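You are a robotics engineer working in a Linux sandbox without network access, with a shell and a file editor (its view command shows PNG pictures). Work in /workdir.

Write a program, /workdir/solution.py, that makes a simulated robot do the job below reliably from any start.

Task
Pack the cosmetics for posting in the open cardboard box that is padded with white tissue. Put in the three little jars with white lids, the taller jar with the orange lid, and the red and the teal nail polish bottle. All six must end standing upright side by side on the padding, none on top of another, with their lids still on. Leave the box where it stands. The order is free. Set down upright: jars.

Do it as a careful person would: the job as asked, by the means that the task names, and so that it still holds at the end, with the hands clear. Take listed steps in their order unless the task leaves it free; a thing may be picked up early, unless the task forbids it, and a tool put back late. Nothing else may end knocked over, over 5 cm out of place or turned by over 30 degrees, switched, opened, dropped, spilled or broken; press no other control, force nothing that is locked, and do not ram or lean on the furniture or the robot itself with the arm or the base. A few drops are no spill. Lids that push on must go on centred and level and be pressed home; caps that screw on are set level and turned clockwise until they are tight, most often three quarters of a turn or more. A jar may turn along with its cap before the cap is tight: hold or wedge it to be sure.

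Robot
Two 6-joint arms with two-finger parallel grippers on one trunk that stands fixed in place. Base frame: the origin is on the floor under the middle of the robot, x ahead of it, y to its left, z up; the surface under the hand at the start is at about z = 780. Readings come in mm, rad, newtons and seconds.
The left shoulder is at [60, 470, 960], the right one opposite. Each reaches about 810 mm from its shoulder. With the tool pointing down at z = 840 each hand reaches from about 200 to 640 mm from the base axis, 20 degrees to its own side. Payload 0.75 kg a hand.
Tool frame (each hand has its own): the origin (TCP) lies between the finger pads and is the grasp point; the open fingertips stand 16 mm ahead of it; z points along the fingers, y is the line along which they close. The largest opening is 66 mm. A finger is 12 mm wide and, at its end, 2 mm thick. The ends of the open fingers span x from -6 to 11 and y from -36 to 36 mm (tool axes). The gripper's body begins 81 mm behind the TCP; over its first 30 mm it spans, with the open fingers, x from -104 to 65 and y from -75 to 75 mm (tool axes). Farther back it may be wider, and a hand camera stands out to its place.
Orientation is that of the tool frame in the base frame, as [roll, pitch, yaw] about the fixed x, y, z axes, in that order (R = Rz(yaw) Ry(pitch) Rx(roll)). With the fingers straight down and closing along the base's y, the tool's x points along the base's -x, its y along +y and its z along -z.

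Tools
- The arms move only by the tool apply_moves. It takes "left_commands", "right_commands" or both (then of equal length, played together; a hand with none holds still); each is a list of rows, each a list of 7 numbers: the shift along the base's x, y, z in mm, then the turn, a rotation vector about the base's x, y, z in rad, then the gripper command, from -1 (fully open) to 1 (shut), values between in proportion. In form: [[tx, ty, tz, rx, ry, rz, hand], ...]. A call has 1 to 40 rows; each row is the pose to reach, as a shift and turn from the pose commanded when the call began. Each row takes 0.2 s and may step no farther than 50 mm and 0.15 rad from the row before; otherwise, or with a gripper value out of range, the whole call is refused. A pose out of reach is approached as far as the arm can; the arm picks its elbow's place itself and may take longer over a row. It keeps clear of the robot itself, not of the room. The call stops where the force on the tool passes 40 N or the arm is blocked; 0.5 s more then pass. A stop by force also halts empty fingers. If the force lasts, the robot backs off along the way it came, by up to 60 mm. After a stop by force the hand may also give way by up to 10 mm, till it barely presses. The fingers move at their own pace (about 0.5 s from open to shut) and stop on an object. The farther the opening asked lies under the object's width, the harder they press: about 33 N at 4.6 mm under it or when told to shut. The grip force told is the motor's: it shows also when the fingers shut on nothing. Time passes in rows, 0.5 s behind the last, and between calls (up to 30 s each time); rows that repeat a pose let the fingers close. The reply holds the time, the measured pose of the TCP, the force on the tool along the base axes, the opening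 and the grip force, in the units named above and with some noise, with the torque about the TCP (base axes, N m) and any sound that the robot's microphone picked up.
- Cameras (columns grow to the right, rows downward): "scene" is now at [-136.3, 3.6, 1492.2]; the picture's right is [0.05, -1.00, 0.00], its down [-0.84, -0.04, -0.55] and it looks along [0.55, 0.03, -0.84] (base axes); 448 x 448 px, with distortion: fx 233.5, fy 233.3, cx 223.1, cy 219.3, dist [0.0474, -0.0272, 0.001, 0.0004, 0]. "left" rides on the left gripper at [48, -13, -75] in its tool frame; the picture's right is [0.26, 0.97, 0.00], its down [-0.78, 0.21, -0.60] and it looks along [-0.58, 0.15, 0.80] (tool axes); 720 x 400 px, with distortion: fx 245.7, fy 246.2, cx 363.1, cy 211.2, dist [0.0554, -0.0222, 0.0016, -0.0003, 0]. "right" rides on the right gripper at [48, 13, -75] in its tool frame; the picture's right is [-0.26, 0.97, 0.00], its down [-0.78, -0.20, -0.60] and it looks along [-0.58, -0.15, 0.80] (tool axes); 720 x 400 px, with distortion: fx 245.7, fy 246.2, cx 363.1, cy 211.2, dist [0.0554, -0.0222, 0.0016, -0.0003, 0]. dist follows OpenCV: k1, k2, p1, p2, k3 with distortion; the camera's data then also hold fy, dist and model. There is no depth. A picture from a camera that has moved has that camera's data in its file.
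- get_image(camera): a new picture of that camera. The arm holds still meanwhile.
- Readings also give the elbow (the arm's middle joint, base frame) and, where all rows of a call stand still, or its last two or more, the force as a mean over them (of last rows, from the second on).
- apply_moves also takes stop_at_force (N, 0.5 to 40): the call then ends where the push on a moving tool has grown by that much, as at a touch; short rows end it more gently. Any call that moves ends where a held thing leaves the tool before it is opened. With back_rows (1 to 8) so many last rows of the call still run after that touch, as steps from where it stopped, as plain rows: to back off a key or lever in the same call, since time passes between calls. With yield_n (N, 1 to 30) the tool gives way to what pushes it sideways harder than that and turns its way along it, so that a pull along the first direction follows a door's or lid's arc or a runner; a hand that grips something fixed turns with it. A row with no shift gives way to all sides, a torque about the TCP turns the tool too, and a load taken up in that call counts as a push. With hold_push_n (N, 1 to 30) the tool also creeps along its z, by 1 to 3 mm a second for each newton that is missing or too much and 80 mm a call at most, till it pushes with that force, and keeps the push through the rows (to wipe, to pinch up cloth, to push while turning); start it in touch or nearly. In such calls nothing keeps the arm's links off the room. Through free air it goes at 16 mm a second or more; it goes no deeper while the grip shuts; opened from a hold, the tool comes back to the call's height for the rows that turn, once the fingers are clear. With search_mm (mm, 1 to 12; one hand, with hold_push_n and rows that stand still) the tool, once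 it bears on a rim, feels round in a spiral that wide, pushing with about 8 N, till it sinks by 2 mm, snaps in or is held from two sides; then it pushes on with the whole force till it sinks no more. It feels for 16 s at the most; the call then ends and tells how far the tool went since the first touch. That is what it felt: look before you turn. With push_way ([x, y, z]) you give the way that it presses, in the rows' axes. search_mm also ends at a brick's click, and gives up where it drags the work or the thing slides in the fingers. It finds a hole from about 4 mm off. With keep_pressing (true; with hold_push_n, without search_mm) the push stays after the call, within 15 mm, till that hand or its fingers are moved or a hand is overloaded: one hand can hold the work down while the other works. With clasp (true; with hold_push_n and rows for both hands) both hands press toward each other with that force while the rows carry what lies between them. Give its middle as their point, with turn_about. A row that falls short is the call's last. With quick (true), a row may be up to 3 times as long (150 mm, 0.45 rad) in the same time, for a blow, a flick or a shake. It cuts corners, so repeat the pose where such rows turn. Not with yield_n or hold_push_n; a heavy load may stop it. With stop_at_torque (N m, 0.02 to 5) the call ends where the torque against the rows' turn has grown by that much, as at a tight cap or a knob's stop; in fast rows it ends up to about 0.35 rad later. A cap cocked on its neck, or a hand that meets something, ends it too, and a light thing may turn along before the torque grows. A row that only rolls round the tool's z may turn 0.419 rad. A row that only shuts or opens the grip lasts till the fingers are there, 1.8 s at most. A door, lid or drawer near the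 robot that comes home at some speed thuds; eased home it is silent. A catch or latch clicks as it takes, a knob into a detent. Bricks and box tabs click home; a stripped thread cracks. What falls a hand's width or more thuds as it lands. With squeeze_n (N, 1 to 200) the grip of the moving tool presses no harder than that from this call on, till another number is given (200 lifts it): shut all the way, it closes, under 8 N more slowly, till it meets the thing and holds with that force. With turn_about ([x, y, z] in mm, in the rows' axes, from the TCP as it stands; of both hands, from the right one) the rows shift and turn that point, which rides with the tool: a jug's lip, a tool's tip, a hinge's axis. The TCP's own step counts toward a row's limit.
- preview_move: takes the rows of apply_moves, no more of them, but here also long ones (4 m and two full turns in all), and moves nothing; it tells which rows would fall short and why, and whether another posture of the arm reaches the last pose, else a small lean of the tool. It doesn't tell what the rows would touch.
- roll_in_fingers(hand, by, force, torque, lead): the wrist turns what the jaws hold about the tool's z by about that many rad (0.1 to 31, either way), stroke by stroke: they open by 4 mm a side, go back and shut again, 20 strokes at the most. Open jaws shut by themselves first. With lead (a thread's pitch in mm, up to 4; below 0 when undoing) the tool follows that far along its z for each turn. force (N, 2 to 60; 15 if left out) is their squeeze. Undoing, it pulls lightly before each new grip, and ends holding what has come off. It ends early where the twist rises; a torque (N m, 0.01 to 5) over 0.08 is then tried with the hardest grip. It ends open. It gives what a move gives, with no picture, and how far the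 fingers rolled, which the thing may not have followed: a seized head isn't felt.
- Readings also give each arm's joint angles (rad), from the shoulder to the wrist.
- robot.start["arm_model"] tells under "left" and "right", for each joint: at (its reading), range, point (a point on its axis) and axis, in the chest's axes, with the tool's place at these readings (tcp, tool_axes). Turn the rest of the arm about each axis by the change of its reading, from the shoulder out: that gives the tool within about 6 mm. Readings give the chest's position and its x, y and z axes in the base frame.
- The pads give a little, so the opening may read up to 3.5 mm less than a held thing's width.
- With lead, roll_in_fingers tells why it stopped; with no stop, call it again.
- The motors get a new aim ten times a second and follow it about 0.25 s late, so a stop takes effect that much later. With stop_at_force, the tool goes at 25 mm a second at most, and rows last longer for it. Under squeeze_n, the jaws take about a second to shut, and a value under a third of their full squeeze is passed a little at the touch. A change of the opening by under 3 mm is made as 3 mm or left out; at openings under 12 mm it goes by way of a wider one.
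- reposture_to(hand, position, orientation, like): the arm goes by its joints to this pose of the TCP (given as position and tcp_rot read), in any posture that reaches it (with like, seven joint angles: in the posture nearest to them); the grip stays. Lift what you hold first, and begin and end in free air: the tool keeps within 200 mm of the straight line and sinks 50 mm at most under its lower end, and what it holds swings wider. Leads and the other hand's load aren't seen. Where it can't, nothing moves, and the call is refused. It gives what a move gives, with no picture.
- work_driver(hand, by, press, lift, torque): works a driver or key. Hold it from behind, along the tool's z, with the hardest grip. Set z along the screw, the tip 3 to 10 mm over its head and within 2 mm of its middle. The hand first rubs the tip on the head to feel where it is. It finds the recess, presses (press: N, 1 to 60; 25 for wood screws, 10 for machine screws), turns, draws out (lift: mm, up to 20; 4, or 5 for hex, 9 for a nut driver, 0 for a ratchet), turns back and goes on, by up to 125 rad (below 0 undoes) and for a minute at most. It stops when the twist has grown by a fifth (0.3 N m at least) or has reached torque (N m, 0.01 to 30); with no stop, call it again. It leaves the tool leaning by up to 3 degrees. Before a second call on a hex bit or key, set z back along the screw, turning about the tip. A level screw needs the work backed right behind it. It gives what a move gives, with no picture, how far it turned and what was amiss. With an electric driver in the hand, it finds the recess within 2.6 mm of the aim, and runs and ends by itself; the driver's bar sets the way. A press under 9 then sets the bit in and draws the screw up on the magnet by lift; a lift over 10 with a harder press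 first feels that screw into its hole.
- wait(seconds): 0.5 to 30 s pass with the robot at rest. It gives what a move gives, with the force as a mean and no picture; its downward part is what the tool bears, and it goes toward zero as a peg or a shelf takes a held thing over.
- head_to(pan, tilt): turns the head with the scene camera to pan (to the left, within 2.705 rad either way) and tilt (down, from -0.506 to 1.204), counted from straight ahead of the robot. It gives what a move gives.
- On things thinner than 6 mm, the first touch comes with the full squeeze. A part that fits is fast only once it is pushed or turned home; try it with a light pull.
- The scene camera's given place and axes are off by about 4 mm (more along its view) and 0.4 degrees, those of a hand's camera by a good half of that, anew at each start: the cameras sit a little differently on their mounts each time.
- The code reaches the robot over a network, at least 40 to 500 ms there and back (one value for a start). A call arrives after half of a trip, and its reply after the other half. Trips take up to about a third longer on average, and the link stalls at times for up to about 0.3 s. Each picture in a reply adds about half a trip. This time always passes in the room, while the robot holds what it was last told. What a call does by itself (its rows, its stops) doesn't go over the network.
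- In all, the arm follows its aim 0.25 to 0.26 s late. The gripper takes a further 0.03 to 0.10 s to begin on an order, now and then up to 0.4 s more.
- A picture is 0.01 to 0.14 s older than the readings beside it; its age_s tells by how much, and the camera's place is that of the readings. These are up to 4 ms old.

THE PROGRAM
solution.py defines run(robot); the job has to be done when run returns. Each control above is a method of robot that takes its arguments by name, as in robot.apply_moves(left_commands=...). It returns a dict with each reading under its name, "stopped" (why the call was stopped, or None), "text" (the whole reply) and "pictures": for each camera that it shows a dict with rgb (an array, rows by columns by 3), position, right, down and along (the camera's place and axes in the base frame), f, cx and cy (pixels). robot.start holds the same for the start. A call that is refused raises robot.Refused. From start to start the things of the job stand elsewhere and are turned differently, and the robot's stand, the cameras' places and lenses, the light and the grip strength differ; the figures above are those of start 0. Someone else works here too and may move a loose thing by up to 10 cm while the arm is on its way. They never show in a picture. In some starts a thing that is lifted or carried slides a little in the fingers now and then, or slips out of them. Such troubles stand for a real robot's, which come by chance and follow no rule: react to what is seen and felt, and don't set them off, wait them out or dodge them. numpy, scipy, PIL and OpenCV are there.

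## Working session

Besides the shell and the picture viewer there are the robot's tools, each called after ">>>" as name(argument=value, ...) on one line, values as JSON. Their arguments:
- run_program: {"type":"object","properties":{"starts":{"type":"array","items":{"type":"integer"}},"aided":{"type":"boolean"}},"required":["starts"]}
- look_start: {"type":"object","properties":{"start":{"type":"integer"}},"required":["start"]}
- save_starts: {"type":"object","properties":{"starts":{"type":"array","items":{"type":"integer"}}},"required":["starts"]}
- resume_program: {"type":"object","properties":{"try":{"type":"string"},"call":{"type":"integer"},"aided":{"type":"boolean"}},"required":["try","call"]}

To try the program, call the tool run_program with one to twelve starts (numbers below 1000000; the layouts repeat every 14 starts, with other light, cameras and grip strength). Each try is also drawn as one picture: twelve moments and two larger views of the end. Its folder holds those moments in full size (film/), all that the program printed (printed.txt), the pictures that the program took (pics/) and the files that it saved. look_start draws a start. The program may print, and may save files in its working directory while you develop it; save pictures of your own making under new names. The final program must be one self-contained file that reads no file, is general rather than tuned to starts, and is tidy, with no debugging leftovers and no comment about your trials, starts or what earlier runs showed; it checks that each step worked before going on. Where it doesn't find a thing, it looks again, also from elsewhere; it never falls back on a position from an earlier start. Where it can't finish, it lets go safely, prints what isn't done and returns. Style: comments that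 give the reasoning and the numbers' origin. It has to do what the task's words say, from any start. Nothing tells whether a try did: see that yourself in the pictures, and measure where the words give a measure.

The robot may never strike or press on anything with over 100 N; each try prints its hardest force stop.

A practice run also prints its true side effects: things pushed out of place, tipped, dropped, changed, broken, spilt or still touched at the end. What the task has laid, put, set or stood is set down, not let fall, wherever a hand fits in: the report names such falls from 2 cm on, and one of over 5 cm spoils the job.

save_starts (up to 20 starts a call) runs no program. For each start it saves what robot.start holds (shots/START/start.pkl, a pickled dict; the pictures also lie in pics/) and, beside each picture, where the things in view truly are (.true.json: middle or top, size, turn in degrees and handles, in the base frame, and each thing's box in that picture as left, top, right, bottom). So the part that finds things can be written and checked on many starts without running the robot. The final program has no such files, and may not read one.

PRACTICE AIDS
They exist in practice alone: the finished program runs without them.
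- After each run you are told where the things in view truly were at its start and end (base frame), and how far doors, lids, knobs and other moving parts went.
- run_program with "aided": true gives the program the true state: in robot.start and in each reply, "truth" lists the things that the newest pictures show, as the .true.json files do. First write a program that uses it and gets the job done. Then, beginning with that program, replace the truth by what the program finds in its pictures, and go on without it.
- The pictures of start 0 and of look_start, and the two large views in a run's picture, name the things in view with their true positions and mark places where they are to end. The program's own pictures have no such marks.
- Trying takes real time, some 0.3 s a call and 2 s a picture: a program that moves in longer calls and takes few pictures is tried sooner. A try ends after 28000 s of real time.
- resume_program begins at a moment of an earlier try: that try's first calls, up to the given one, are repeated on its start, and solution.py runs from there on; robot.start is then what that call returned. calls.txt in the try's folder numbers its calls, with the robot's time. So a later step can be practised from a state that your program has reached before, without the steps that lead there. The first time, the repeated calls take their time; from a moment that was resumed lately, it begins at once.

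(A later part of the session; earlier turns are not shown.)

```bash
cd /workdir; python3 -c "
import cv2,numpy as np
ims=[cv2.imread(f'shots/{s}/pics/000_{c}.png') for s in [2,3,6,8] for c in ['left','right']]
cv2.imwrite('pics/m.png',np.vstack([np.hstack(ims[i*2:i*2+2]) for i in range(4)]))
"; cat shots/3/pics/000_right.true.json
```

```text
{"time_s": 0.0, "things": [{"name": "eye cream jar", "centre": [350.0, 190.0, 798.0], "size": [42.0, 42.0, 36.0], "yaw": -90.0, "tilt": 0, "foot_top_z": [780.0, 816.0]}, {"name": "tissue box", "top": [307.0, 22.0, 783.0], "size": [222.0, 108.0], "yaw": 80.0}, {"name": "brow wax jar", "centre": [260.0, 190.0, 793.0], "size": [39.0, 39.0, 26.0], "yaw": -90.0, "tilt": 0, "foot_top_z": [780.0, 806.0]}, {"name": "lip balm jar", "centre": [300.0, 260.0, 791.0], "size": [37.0, 37.0, 22.0], "yaw": -90.0, "tilt": 0, "foot_top_z": [780.0, 802.0]}, {"name": "red nail polish bottle", "centre": [350.0, -170.0, 809.0], "size": [31.0, 31.0, 58.0], "yaw": -90.0, "tilt": 0, "foot_top_z": [780.0, 838.0], "box": [272, 98, 312, 139]}, {"name": "teal nail polish bottle", "centre": [260.0, -170.0, 809.0], "size": [31.0, 31.0, 58.0], "yaw": -90.0, "tilt": 0, "foot_top_z": [780.0, 838.0], "box": [213, -16, 270, 40]}, {"name": "night cream jar", "centre": [300.0, -250.0, 822.0], "size": [45.0, 45.0, 85.0], "yaw": -90.0, "tilt": 0, "foot_top_z": [780.0, 865.0], "box": [155, 63, 228, 128]}, {"name": "red nail polish cap", "centre": [350.0, -170.0, 836.0], "size": [18.0, 18.0, 32.0], "yaw": -90.0, "tilt": 0, "foot_top_z": [820.0, 852.0], "box": [271, 116, 299, 147]}, {"name": "teal nail polish cap", "centre": [260.0, -170.0, 836.0], "size": [18.0, 18.0, 32.0], "yaw": -90.0, "tilt": 0, "foot_top_z": [820.0, 852.0], "box": [200, -5, 245, 30]}, {"name": "night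 cream cap", "centre": [300.0, -250.0, 862.0], "size": [49.0, 49.0, 30.0], "yaw": -90.0, "tilt": 0, "foot_top_z": [847.0, 877.0], "box": [104, 74, 200, 149]}, {"name": "tissue box", "centre": [307.0, 22.0, 816.0], "size": [232.0, 118.0, 72.0], "yaw": 80.0, "tilt": 0, "foot_top_z": [780.0, 852.0], "box": [332, -37, 688, 98]}, {"name": "eye cream cap", "centre": [350.0, 190.0, 813.0], "size": [44.0, 44.0, 14.0], "yaw": -90.0, "tilt": 0, "foot_top_z": [806.0, 820.0], "box": [660, -29, 731, 29]}, {"name": "brow wax cap", "centre": [260.0, 190.0, 803.0], "size": [40.0, 40.0, 14.0], "yaw": -90.0, "tilt": 0, "foot_top_z": [796.0, 810.0]}, {"name": "nail tip stand", "centre": [510.0, -85.0, 797.0], "size": [55.0, 40.0, 35.0], "yaw": -90.0, "tilt": 0, "foot_top_z": [780.0, 815.0], "box": [379, 188, 423, 226]}, {"name": "gel pot", "centre": [510.0, -165.0, 793.0], "size": [52.0, 52.0, 26.0], "yaw": -90.0, "tilt": 0, "foot_top_z": [780.0, 806.0], "box": [329, 203, 365, 241]}, {"name": "nail tip stand", "centre": [510.0, -5.0, 797.0], "size": [55.0, 40.0, 35.0], "yaw": -90.0, "tilt": 0, "foot_top_z": [780.0, 815.0], "box": [434, 177, 474, 212]}]}
```

View /workdir/pics/m.png

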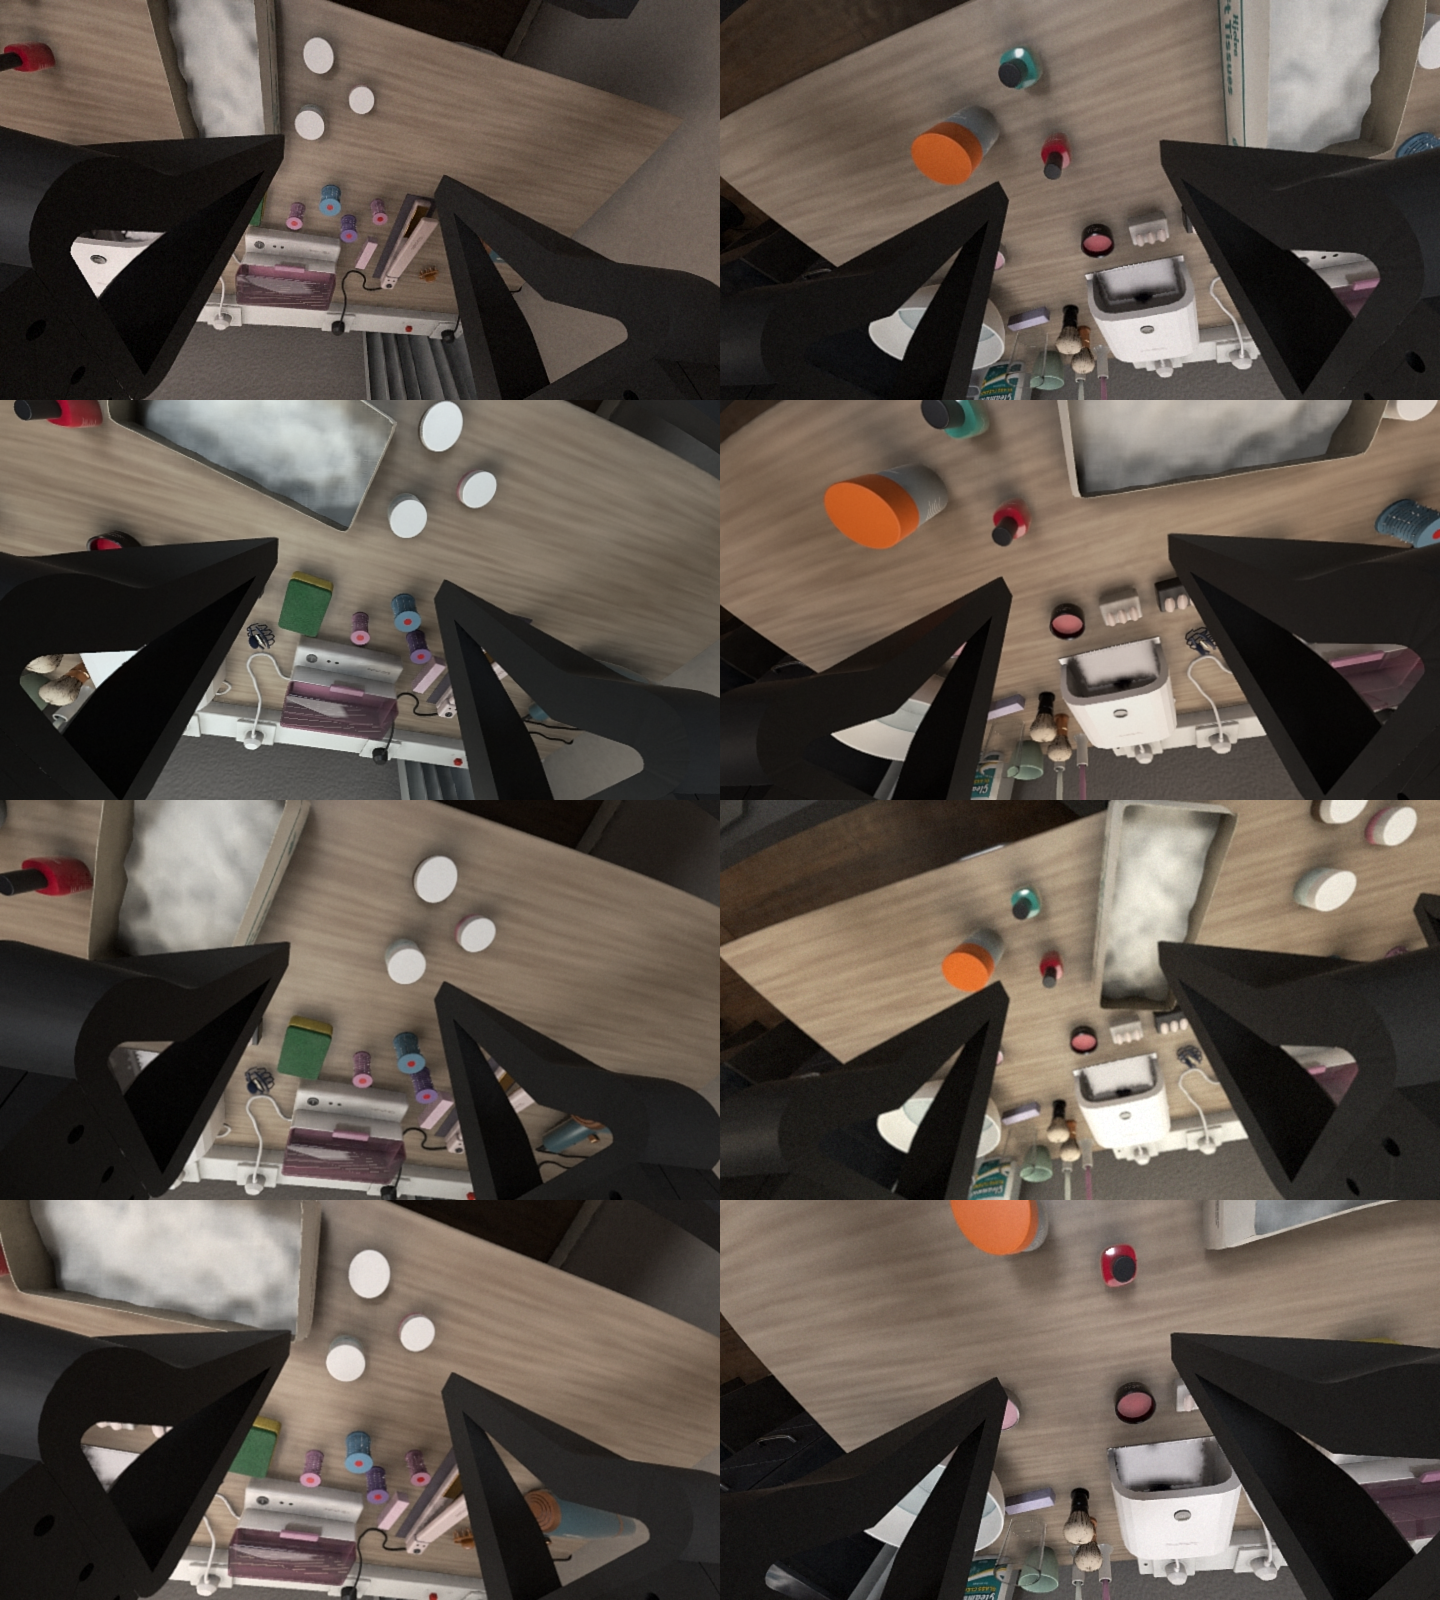

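```bash
cd /workdir; mkdir -p exp; cat > exp/common.py <<'E'
import numpy as np, pickle, cv2
from scipy.spatial.transform import Rotation as Rot
DOWN=np.array([[-1,0,0],[0,1,0],[0,0,-1.]])
LOG=[]
class Arm:
    def __init__(s,robot,side):
        s.r=robot; s.side=side; st=robot.start
        s.p=np.array(st[side+'_position'],float); s.R=Rot.from_euler('xyz',st[side+'_tcp_rot']).as_matrix(); s.g=-1
    def go(s,p=None,R=None,g=None,step=40,hold=0,**kw):
        p=s.p if p is None else np.array(p,float); R=s.R if R is None else R; g=s.g if g is None else g
        d=p-s.p; rv=Rot.from_matrix(R@s.R.T).as_rotvec()
        n=max(1,int(np.ceil(max(np.linalg.norm(d)/step,np.linalg.norm(rv)/0.13))))
        rows=[[*(d*(i/n)),*(rv*(i/n)),g] for i in range(1,n+1)]
        rows+= [rows[-1]]*hold
        rows=[[float(v) for v in r] for r in rows]
        o=s.r.apply_moves(**{s.side+'_commands':rows},**kw)
        s.p=p;s.R=R;s.g=g;s.o=o
        pr=np.array(o[s.side+'_position']); Rr=Rot.from_euler('xyz',o[s.side+'_tcp_rot']).as_matrix()
        print(s.side,'t',o['clock'],'cmd',p.round(1),'read-cmd',(pr-p).round(1),np.degrees(Rot.from_matrix(Rr@R.T).as_rotvec()).round(1),'F',o[s.side+'_contact_force'],'w',o[s.side+'_gripper_width'],o[s.side+'_gripper_force'],o['stopped'],list(o.get('pictures',{})))
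        return o
def snap(robot,cam,tag,last=None):
    o=robot.get_image(camera=cam)
    LOG.append((tag,cam,o,last))
    return o
def save():
    pickle.dump(LOG,open('log.pkl','wb'))
def yawR(a): return Rot.from_euler('z',a,degrees=True).as_matrix()@DOWN
E
cat > exp/e1.py <<'E'
def run(robot):
    L=Arm(robot,'left');R=Arm(robot,'right')
    o=L.go([330,330,1050],DOWN); print(o['text'], o.keys())
    R.go([330,-330,1050],DOWN)
    o=snap(robot,'scene','clear'); print(o['text'],o.keys())
    for p,a in [([400,240,1000],0),([400,240,920],0),([400,240,870],0),([350,310,870],0),([310,240,870],0),([396,67,1000],0),([396,67,930],-16),([396,67,930],60),([396,67,930],-90),([330,330,1050],0)]:
        o=L.go(p,yawR(a),hold=2); snap(robot,'left',str(p)+str(a),o)
    for g in [-0.5,0,0.5,1,-1]:
        o=L.go(g=g,hold=3); snap(robot,'left','g'+str(g),o)
    for p,a in [([350,-200,1000],0),([350,-200,930],0),([400,-120,900],0),([310,-120,900],0),([396,67,1000],0),([396,67,930],-16),([396,67,930],74),([330,-330,1050],0)]:
        o=R.go(p,yawR(a),hold=2); snap(robot,'right',str(p)+str(a),o)
    # look at the left hand with the right camera
    L.go([450,60,1000],DOWN)
    R.go([280,-60,1020],DOWN); 
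    o=R.go([300,-60,1050],Rot.from_euler('y',-35,degrees=True).as_matrix()@DOWN)
    snap(robot,'right','seeleft',o)
    o=L.go([450,60,1000],yawR(-90));snap(robot,'right','seeleft90',o);snap(robot,'scene','seeleft90',o)
    save()
E
cat exp/common.py exp/e1.py > solution.py
```

```text
(no output)
```

>>> run_program(starts=[0], aided=true)

```text
start 0: the program ran to its end; ended at 69 s after 56 calls; force stops 0; side effects: none; picture: runs/002_start0/film.png
truly, at the start (base frame, mm): eye cream jar middle [400.0, 240.0, 798.0], turned -90.0 degrees; tissue box top [396.0, 67.0, 783.0], turned -106.0 degrees; brow wax jar middle [310.0, 240.0, 793.0], turned -90.0 degrees; lip balm jar middle [350.0, 310.0, 791.0], turned -90.0 degrees; red nail polish bottle middle [400.0, -120.0, 809.0], turned -90.0 degrees; teal nail polish bottle middle [310.0, -120.0, 809.0], turned -90.0 degrees; night cream jar middle [350.0, -200.0, 822.0], turned -90.0 degrees; teal nail polish cap middle [310.0, -120.0, 836.0], turned -90.0 degrees; red nail polish cap middle [400.0, -120.0, 836.0], turned -90.0 degrees; night cream cap middle [350.0, -200.0, 862.0], turned -90.0 degrees; eye cream cap middle [400.0, 240.0, 813.0], turned -90.0 degrees; brow wax cap middle [310.0, 240.0, 803.0], turned -90.0 degrees; lip balm cap middle [350.0, 310.0, 799.0], turned -90.0 degrees; tissue box middle [396.0, 67.0, 816.0], turned -106.0 degrees; hair roller middle [537.0, 295.0, 805.0], turned -90.0 degrees; gel pot middle [560.0, -115.0, 793.0], turned -90.0 degrees
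truly, at the end (base frame, mm): eye cream jar middle [400.0, 240.0, 798.0], turned -90.0 degrees; tissue box top [396.0, 67.0, 783.0], turned -106.0 degrees; brow wax jar middle [310.0, 240.0, 793.0], turned -90.0 degrees; red nail polish bottle middle [400.0, -120.0, 809.0], turned -90.0 degrees; teal nail polish bottle middle [310.0, -120.0, 809.0], turned -90.0 degrees; night cream jar middle [350.0, -200.0, 822.0], turned -90.0 degrees; teal nail polish cap middle [310.0, -120.0, 836.0], turned -90.0 degrees; night cream cap middle [350.0, -200.0, 862.0], turned -90.0 degrees; tissue box middle [396.0, 67.0, 816.0], turned -106.0 degrees; red nail polish cap middle [400.0, -120.0, 836.0], turned -90.0 degrees; nail tip stand middle [560.0, 45.0, 797.0], turned -90.0 degrees; eye cream cap middle [400.0, 240.0, 813.0], turned -90.0 degrees; sponge middle [575.0, 140.0, 796.0]; nail tip stand middle [560.0, -35.0, 797.0], turned -90.0 degrees; brow wax cap middle [310.0, 240.0, 803.0], turned -90.0 degrees; hair roller middle [588.0, 235.0, 805.0], turned -90.0 degrees
truly, parts that move: nail kit drawer slides from 0 (shut) to 328 (open) mm: 0 at the start, 0 to 0 on the way, 0 at the end
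66.0 0.1 None []
left t 17.1 cmd [396.  67. 930.] read-cmd [-3.1  2.9  0.8] [0.  0.3 0.4] F [7.4, -9.8, 5.3] w 66.0 0.0 None []
left t 20.6 cmd [396.  67. 930.] read-cmd [-1.6  2.6 -0.5] [ 1.2 -0.1 -0.1] F [-16.4, 20.5, -4.7] w 66.0 0.0 None []
left t 26.1 cmd [396.  67. 930.] read-cmd [-2.4  2.  -0.9] [-0.   1.2  0. ] F [-17.6, 19.4, -4.9] w 66.0 0.0 None []
left t 30.0 cmd [ 330.  330. 1050.] read-cmd [ 2.9 -2.  -2.3] [-0.   0.3 -0.5] F [11.7, -8.1, 3.3] w 66.0 0.2 None []
left t 31.9 cmd [ 330.  330. 1050.] read-cmd [ 2.8 -1.4 -2.3] [ 0.1  0.4 -0.4] F [10.4, -5.7, 1.3] w 49.9 0.0 None []
left t 33.8 cmd [ 330.  330. 1050.] read-cmd [ 2.9 -1.1 -2.3] [-0.1  0.6 -0.1] F [12.0, -7.6, 2.6] w 32.9 0.1 None []
left t 35.7 cmd [ 330.  330. 1050.] read-cmd [ 2.9 -0.3 -2.4] [ 0.   0.5 -0.1] F [13.5, -6.1, 5.9] w 17.0 0.0 None []
left t 37.6 cmd [ 330.  330. 1050.] read-cmd [ 2.1 -0.2 -2.4] [ 0.   0.5 -0.1] F [12.1, -7.5, 6.5] w 0.0 26.2 None []
left t 39.8 cmd [ 330.  330. 1050.] read-cmd [ 2.  -0.5 -2.4] [-0.1  0.6 -0.1] F [6.0, -4.2, 1.0] w 66.0 0.0 None []
right t 41.9 cmd [ 350. -200. 1000.] read-cmd [-2.  -1.6  2.9] [0.3 0.1 0.1] F [-9.3, -9.4, -2.5] w 66.0 0.0 None []
right t 43.6 cmd [ 350. -200.  930.] read-cmd [-0.4  0.8  7.5] [ 0.8 -0.5  0.1] F [1.8, 0.4, 5.9] w 66.0 0.0 None []
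right t 45.5 cmd [ 400. -120.  900.] read-cmd [-1.1 -3.2  1. ] [ 0.5 -0.2  0.1] F [-13.2, -12.8, -2.0] w 66.0 0.0 None []
right t 47.4 cmd [ 310. -120.  900.] read-cmd [-2.2 -3.3 -6.1] [-0.8  0.7  0. ] F [10.5, 13.4, -1.3] w 66.0 0.0 None []
right t 49.6 cmd [ 396.   67. 1000.] read-cmd [-28.6 -58.6 -28. ] [ 0.3 -0.2  0.2] F [-5.9, -7.8, -1.0] w 66.0 0.0 None []
right t 51.5 cmd [396.  67. 930.] read-cmd [-28.9 -61.4 -47.1] [-1.7  0.5  0.4] F [18.3, 28.2, 0.6] w 66.0 0.0 None []
right t 55.4 cmd [396.  67. 930.] read-cmd [-28.  -59.7 -34.1] [-0.3  1.7 -0.2] F [1.1, 4.4, 0.1] w 66.0 0.1 None []
right t 58.9 cmd [ 330. -330. 1050.] read-cmd [-21.5 -54.3 -21.8] [0.7 0.  0.3] F [11.2, 4.9, 2.8] w 66.0 0.0 None []
left t 61.5 cmd [ 450.   60. 1000.] read-cmd [-2.7 11.7 -1.4] [0.1 0.2 0. ] F [-9.8, 11.6, -2.9] w 66.0 0.1 None []
right t 63.6 cmd [ 280.  -60. 1020.] read-cmd [-28.3 -61.3 -23. ] [ 0.5 -0.5  0.1] F [-6.5, -11.8, -4.4] w 66.0 0.0 None []
right t 65.3 cmd [ 300.  -60. 1050.] read-cmd [-26.  -56.2 -30.7] [-1.1  0.6  0.4] F [4.7, 13.9, 2.3] w 66.0 0.0 None []
left t 68.8 cmd [ 450.   60. 1000.] read-cmd [-6.6 12.   1.5] [-0.2  1.3  0.2] F [-1.9, 0.9, 1.8] w 66.0 0.0 None []
```

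```bash
cd /workdir; ls runs/002_start0 runs/002_start0/pics | head -100; cat runs/002_start0/printed.txt; cat runs/002_start0/calls.txt | head -70
```

```text
runs/002_start0:
calls.txt
film
film.png
log.pkl
pics
printed.txt
solution.py

runs/002_start0/pics:
000_left.json
000_left.png
000_right.json
000_right.png
000_scene.json
000_scene.png
003_scene.json
003_scene.png
005_left.json
005_left.png
007_left.json
007_left.png
010_left.json
010_left.png
012_left.json
012_left.png
014_left.json
014_left.png
017_left.json
017_left.png
019_left.json
019_left.png
022_left.json
022_left.png
025_left.json
025_left.png
027_left.json
027_left.png
030_left.json
030_left.png
032_left.json
032_left.png
034_left.json
034_left.png
037_left.json
037_left.png
039_left.json
039_left.png
041_right.json
041_right.png
044_right.json
044_right.png
046_right.json
046_right.png
048_right.json
048_right.png
051_right.json
051_right.png
053_right.json
053_right.png
056_right.json
056_right.png
058_right.json
058_right.png
063_right.json
063_right.png
066_right.json
066_right.png
067_scene.json
067_scene.png
left t 1.2 cmd [ 330.  330. 1050.] read-cmd [ 0.4 -5.2  0.9] [0.1 0.5 0. ] F [12.5, -6.7, 7.3] w 66.0 0.2 None []
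clock: 1.2
left_position: [330.4, 324.8, 1050.9]
left_tcp_rot: [3.14, -0.009, -3.141]
left_contact_force: [12.5, -6.7, 7.3]
left_ft_torque: [0.21, 0.29, 0.03]
left_gripper_width: 66.0
left_gripper_force: 0.2
left_joint angles: [0.492, -0.166, 0.0, 1.787, 0.002, 1.529, 0.49]
left_elbow: [67.9, 466.1, 1265.9]
right_position: [343.0, -86.2, 1028.4]
right_tcp_rot: [-3.131, -0.011, -3.14]
right_contact_force: [2.9, 4.2, 4.0]
right_ft_torque: [-0.19, 0.26, 0.03]
right_gripper_width: 66.0
right_gripper_force: 0.1
right_joint angles: [0.935, 0.436, 0.0, 1.063, 0.002, 1.658, 0.932]
right_elbow: [167.1, -324.8, 1207.1]
left joints allow a turn about the tool's z of: [3.491, -2.443]
chest position: [-0.1, 0.0, 960.2]
chest axes: [[1.0, 0.0, 0.0], [0.0, 1.0, 0.0], [0.0, 0.0, 1.0]]
head pan, tilt: [0.051, 0.993] dict_keys(['stopped', 'text', 'clock', 'left_position', 'left_tcp_rot', 'left_contact_force', 'left_ft_torque', 'left_gripper_width', 'left_gripper_force', 'left_joint angles', 'left_elbow', 'right_position', 'right_tcp_rot', 'right_contact_force', 'right_ft_torque', 'right_gripper_width', 'right_gripper_force', 'right_joint angles', 'right_elbow', "left joints allow a turn about the tool's z of", 'chest position', 'chest axes', 'head pan, tilt', 'truth', 'pictures'])
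right t 3.4 cmd [ 330. -330. 1050.] read-cmd [3.3 3.  0.2] [0.2 0.4 0.1] F [10.4, 6.7, 4.3] w 66.0 0.1 None []
taken dict_keys(['stopped', 'text', 'taken', 'truth', 'pictures'])
left t 5.5 cmd [ 400.  240. 1000.] read-cmd [-4.5  4.8  3.6] [-0.1  0.1 -0. ] F [-12.8, 9.3, -3.6] w 66.0 0.0 None []
left t 7.2 cmd [400. 240. 920.] read-cmd [-0.9  2.2  4.5] [-0.6 -0.7  0.1] F [3.3, -2.3, 6.4] w 66.0 0.1 None []
left t 8.9 cmd [400. 240. 870.] read-cmd [1.1 1.1 5. ] [-0.6 -0.8  0.1] F [3.1, -1.8, 6.1] w 66.0 0.0 None []
left t 10.8 cmd [350. 310. 870.] read-cmd [-2.8  0.2 -5.5] [0.3 0.7 0. ] F [12.5, -8.2, -2.6] w 66.0 0.1 None []
left t 12.7 cmd [310. 240. 870.] read-cmd [-4.9  5.7 -3.1] [0.3 0.3 0.1] F [-3.8, 5.5, -6.1] w 66.0 0.0 None []
left t 15.2 cmd [ 396.   67. 1000.] read-cmd [-1.6  2.2  2.8] [-0.1 -0.3  0. ] F [-17.3, 22.3, -9.2] w 66.0 0.1 None []
left t 17.1 cmd [396.  67. 930.] read-cmd [-3.1  2.9  0.8] [0.  0.3 0.4] F [7.4, -9.8, 5.3] w 66.0 0.0 None []
left t 20.6 cmd [396.  67. 930.] read-cmd [-1.6  2.6 -0.5] [ 1.2 -0.1 -0.1] F [-16.4, 20.5, -4.7] w 66.0 0.0 None []
left t 26.1 cmd [396.  67. 930.] read-cmd [-2.4  2.  -0.9] [-0.   1.2  0. ] F [-17.6, 19.4, -4.9] w 66.0 0.0 None []
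left t 30.0 cmd [ 330.  330. 1050.] read-cmd [ 2.9 -2.  -2.3] [-0.   0.3 -0.5] F [11.7, -8.1, 3.3] w 66.0 0.2 None []
left t 31.9 cmd [ 330.  330. 1050.] read-cmd [ 2.8 -1.4 -2.3] [ 0.1  0.4 -0.4] F [10.4, -5.7, 1.3] w 49.9 0.0 None []
left t 33.8 cmd [ 330.  330. 1050.] read-cmd [ 2.9 -1.1 -2.3] [-0.1  0.6 -0.1] F [12.0, -7.6, 2.6] w 32.9 0.1 None []
left t 35.7 cmd [ 330.  330. 1050.] read-cmd [ 2.9 -0.3 -2.4] [ 0.   0.5 -0.1] F [13.5, -6.1, 5.9] w 17.0 0.0 None []
left t 37.6 cmd [ 330.  330. 1050.] read-cmd [ 2.1 -0.2 -2.4] [ 0.   0.5 -0.1] F [12.1, -7.5, 6.5] w 0.0 26.2 None []
left t 39.8 cmd [ 330.  330. 1050.] read-cmd [ 2.  -0.5 -2.4] [-0.1  0.6 -0.1] F [6.0, -4.2, 1.0] w 66.0 0.0 None []
right t 41.9 cmd [ 350. -200. 1000.] read-cmd [-2.  -1.6  2.9] [0.3 0.1 0.1] F [-9.3, -9.4, -2.5] w 66.0 0.0 None []
right t 43.6 cmd [ 350. -200.  930.] read-cmd [-0.4  0.8  7.5] [ 0.8 -0.5  0.1] F [1.8, 0.4, 5.9] w 66.0 0.0 None []
right t 45.5 cmd [ 400. -120.  900.] read-cmd [-1.1 -3.2  1. ] [ 0.5 -0.2  0.1] F [-13.2, -12.8, -2.0] w 66.0 0.0 None []
right t 47.4 cmd [ 310. -120.  900.] read-cmd [-2.2 -3.3 -6.1] [-0.8  0.7  0. ] F [10.5, 13.4, -1.3] w 66.0 0.0 None []
right t 49.6 cmd [ 396.   67. 1000.] read-cmd [-28.6 -58.6 -28. ] [ 0.3 -0.2  0.2] F [-5.9, -7.8, -1.0] w 66.0 0.0 None []
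right t 51.5 cmd [396.  67. 930.] read-cmd [-28.9 -61.4 -47.1] [-1.7  0.5  0.4] F [18.3, 28.2, 0.6] w 66.0 0.0 None []
right t 55.4 cmd [396.  67. 930.] read-cmd [-28.  -59.7 -34.1] [-0.3  1.7 -0.2] F [1.1, 4.4, 0.1] w 66.0 0.1 None []
right t 58.9 cmd [ 330. -330. 1050.] read-cmd [-21.5 -54.3 -21.8] [0.7 0.  0.3] F [11.2, 4.9, 2.8] w 66.0 0.0 None []
left t 61.5 cmd [ 450.   60. 1000.] read-cmd [-2.7 11.7 -1.4] [0.1 0.2 0. ] F [-9.8, 11.6, -2.9] w 66.0 0.1 None []
right t 63.6 cmd [ 280.  -60. 1020.] read-cmd [-28.3 -61.3 -23. ] [ 0.5 -0.5  0.1] F [-6.5, -11.8, -4.4] w 66.0 0.0 None []
right t 65.3 cmd [ 300.  -60. 1050.] read-cmd [-26.  -56.2 -30.7] [-1.1  0.6  0.4] F [4.7, 13.9, 2.3] w 66.0 0.0 None []
left t 68.8 cmd [ 450.   60. 1000.] read-cmd [-6.6 12.   1.5] [-0.2  1.3  0.2] F [-1.9, 0.9, 1.8] w 66.0 0.0 None []
1 1.2 s apply_moves
2 3.4 s apply_moves
3 3.5 s get_image
4 5.5 s apply_moves
5 5.6 s get_image
6 7.2 s apply_moves
7 7.3 s get_image
8 8.9 s apply_moves
9 9.0 s get_image
10 10.8 s apply_moves
11 10.9 s get_image
12 12.7 s apply_moves
13 12.8 s get_image
14 15.2 s apply_moves
15 15.4 s get_image
16 17.1 s apply_moves
17 17.3 s get_image
18 20.6 s apply_moves
19 20.8 s get_image
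20 26.1 s apply_moves
21 26.3 s get_image
22 30.0 s apply_moves
23 30.2 s get_image
24 31.9 s apply_moves
25 32.1 s get_image
26 33.8 s apply_moves
27 34.0 s get_image
28 35.7 s apply_moves
29 35.9 s get_image
30 37.6 s apply_moves
31 37.8 s get_image
32 39.8 s apply_moves
33 39.9 s get_image
34 41.9 s apply_moves
35 42.0 s get_image
36 43.6 s apply_moves
37 43.7 s get_image
38 45.5 s apply_moves
39 45.6 s get_image
40 47.4 s apply_moves
41 47.6 s get_image
42 49.6 s apply_moves
43 49.7 s get_image
44 51.5 s apply_moves
45 51.6 s get_image
46 55.4 s apply_moves
47 55.5 s get_image
48 58.9 s apply_moves
49 59.0 s get_image
50 61.5 s apply_moves
51 63.6 s apply_moves
52 65.3 s apply_moves
53 65.4 s get_image
54 68.8 s apply_moves
55 68.9 s get_image
56 69.2 s get_image
```

View /workdir/runs/002_start0/film.png

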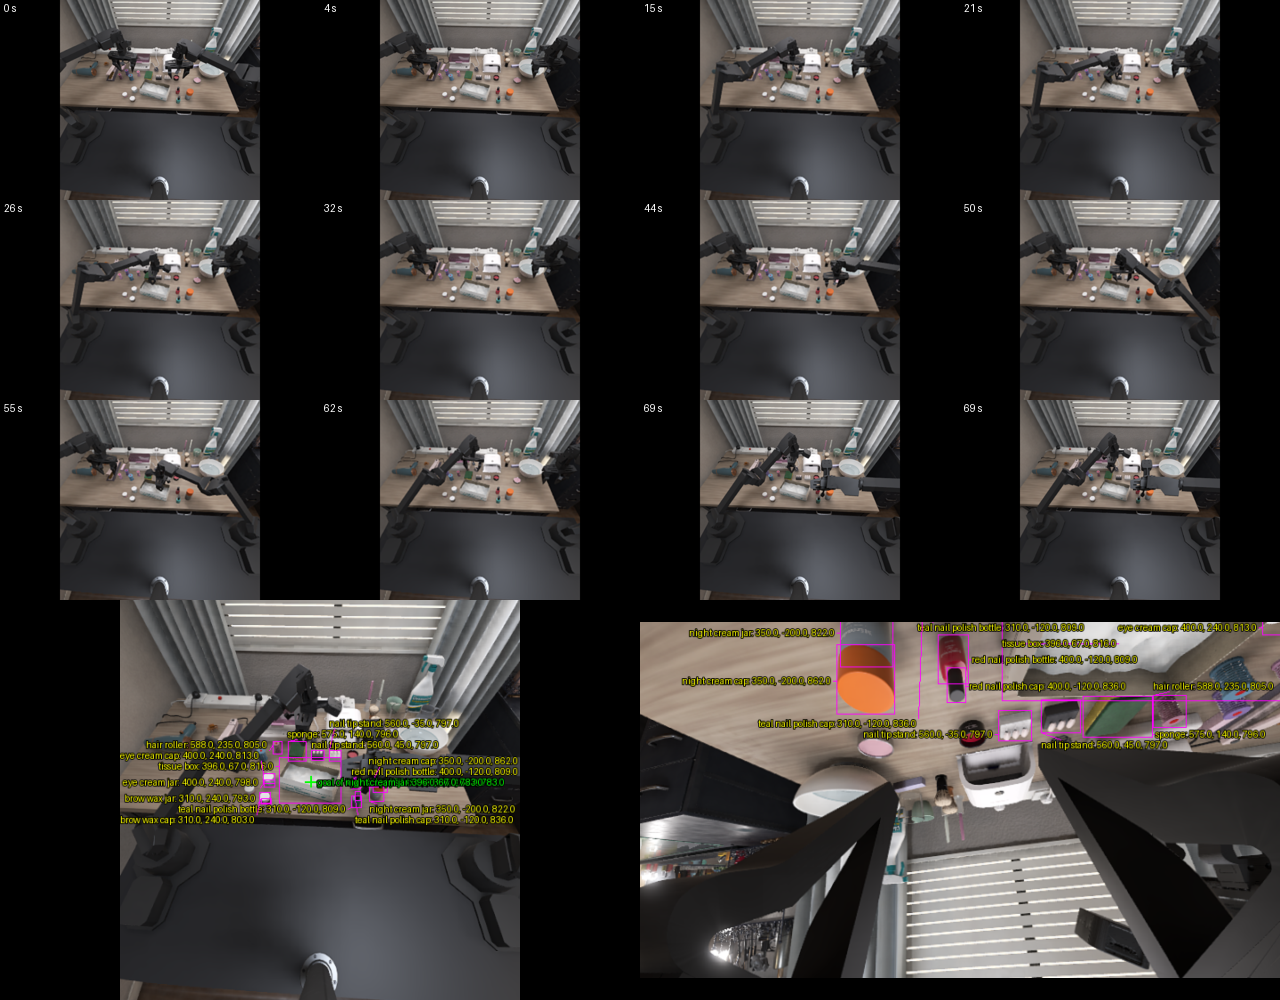

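```bash
cd /workdir; cat > mont.py <<'E'
import cv2,numpy as np,sys
def mont(fs,out='pics/m.png',cols=2,scale=1.0):
    ims=[cv2.imread(f) if isinstance(f,str) else f for f in fs]
    for i,f in enumerate(fs):
        if isinstance(f,str): cv2.putText(ims[i],f.split('/')[-1],(5,ims[i].shape[0]-8),0,0.5,(0,255,255),1)
    h=max(i.shape[0] for i in ims);w=max(i.shape[1] for i in ims)
    ims=[cv2.copyMakeBorder(i,0,h-i.shape[0],0,w-i.shape[1],0) for i in ims]
    while len(ims)%cols: ims.append(np.zeros_like(ims[0]))
    m=np.vstack([np.hstack(ims[i:i+cols]) for i in range(0,len(ims),cols)])
    if scale!=1: m=cv2.resize(m,None,fx=scale,fy=scale,interpolation=cv2.INTER_AREA if scale<1 else cv2.INTER_CUBIC)
    cv2.imwrite(out,m)
if __name__=='__main__':
    mont(sys.argv[3:],cols=int(sys.argv[1]),scale=float(sys.argv[2]))
E
P=runs/002_start0/pics; python3 mont.py 2 1 $P/005_left.png $P/007_left.png $P/010_left.png $P/012_left.png $P/017_left.png $P/019_left.png $P/022_left.png $P/025_left.png; cp pics/m.png pics/m1.png;  python3 mont.py 2 1 $P/030_left.png $P/032_left.png $P/037_left.png $P/044_right.png $P/046_right.png $P/048_right.png $P/063_right.png $P/066_right.png
```

```text
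(no output)
```

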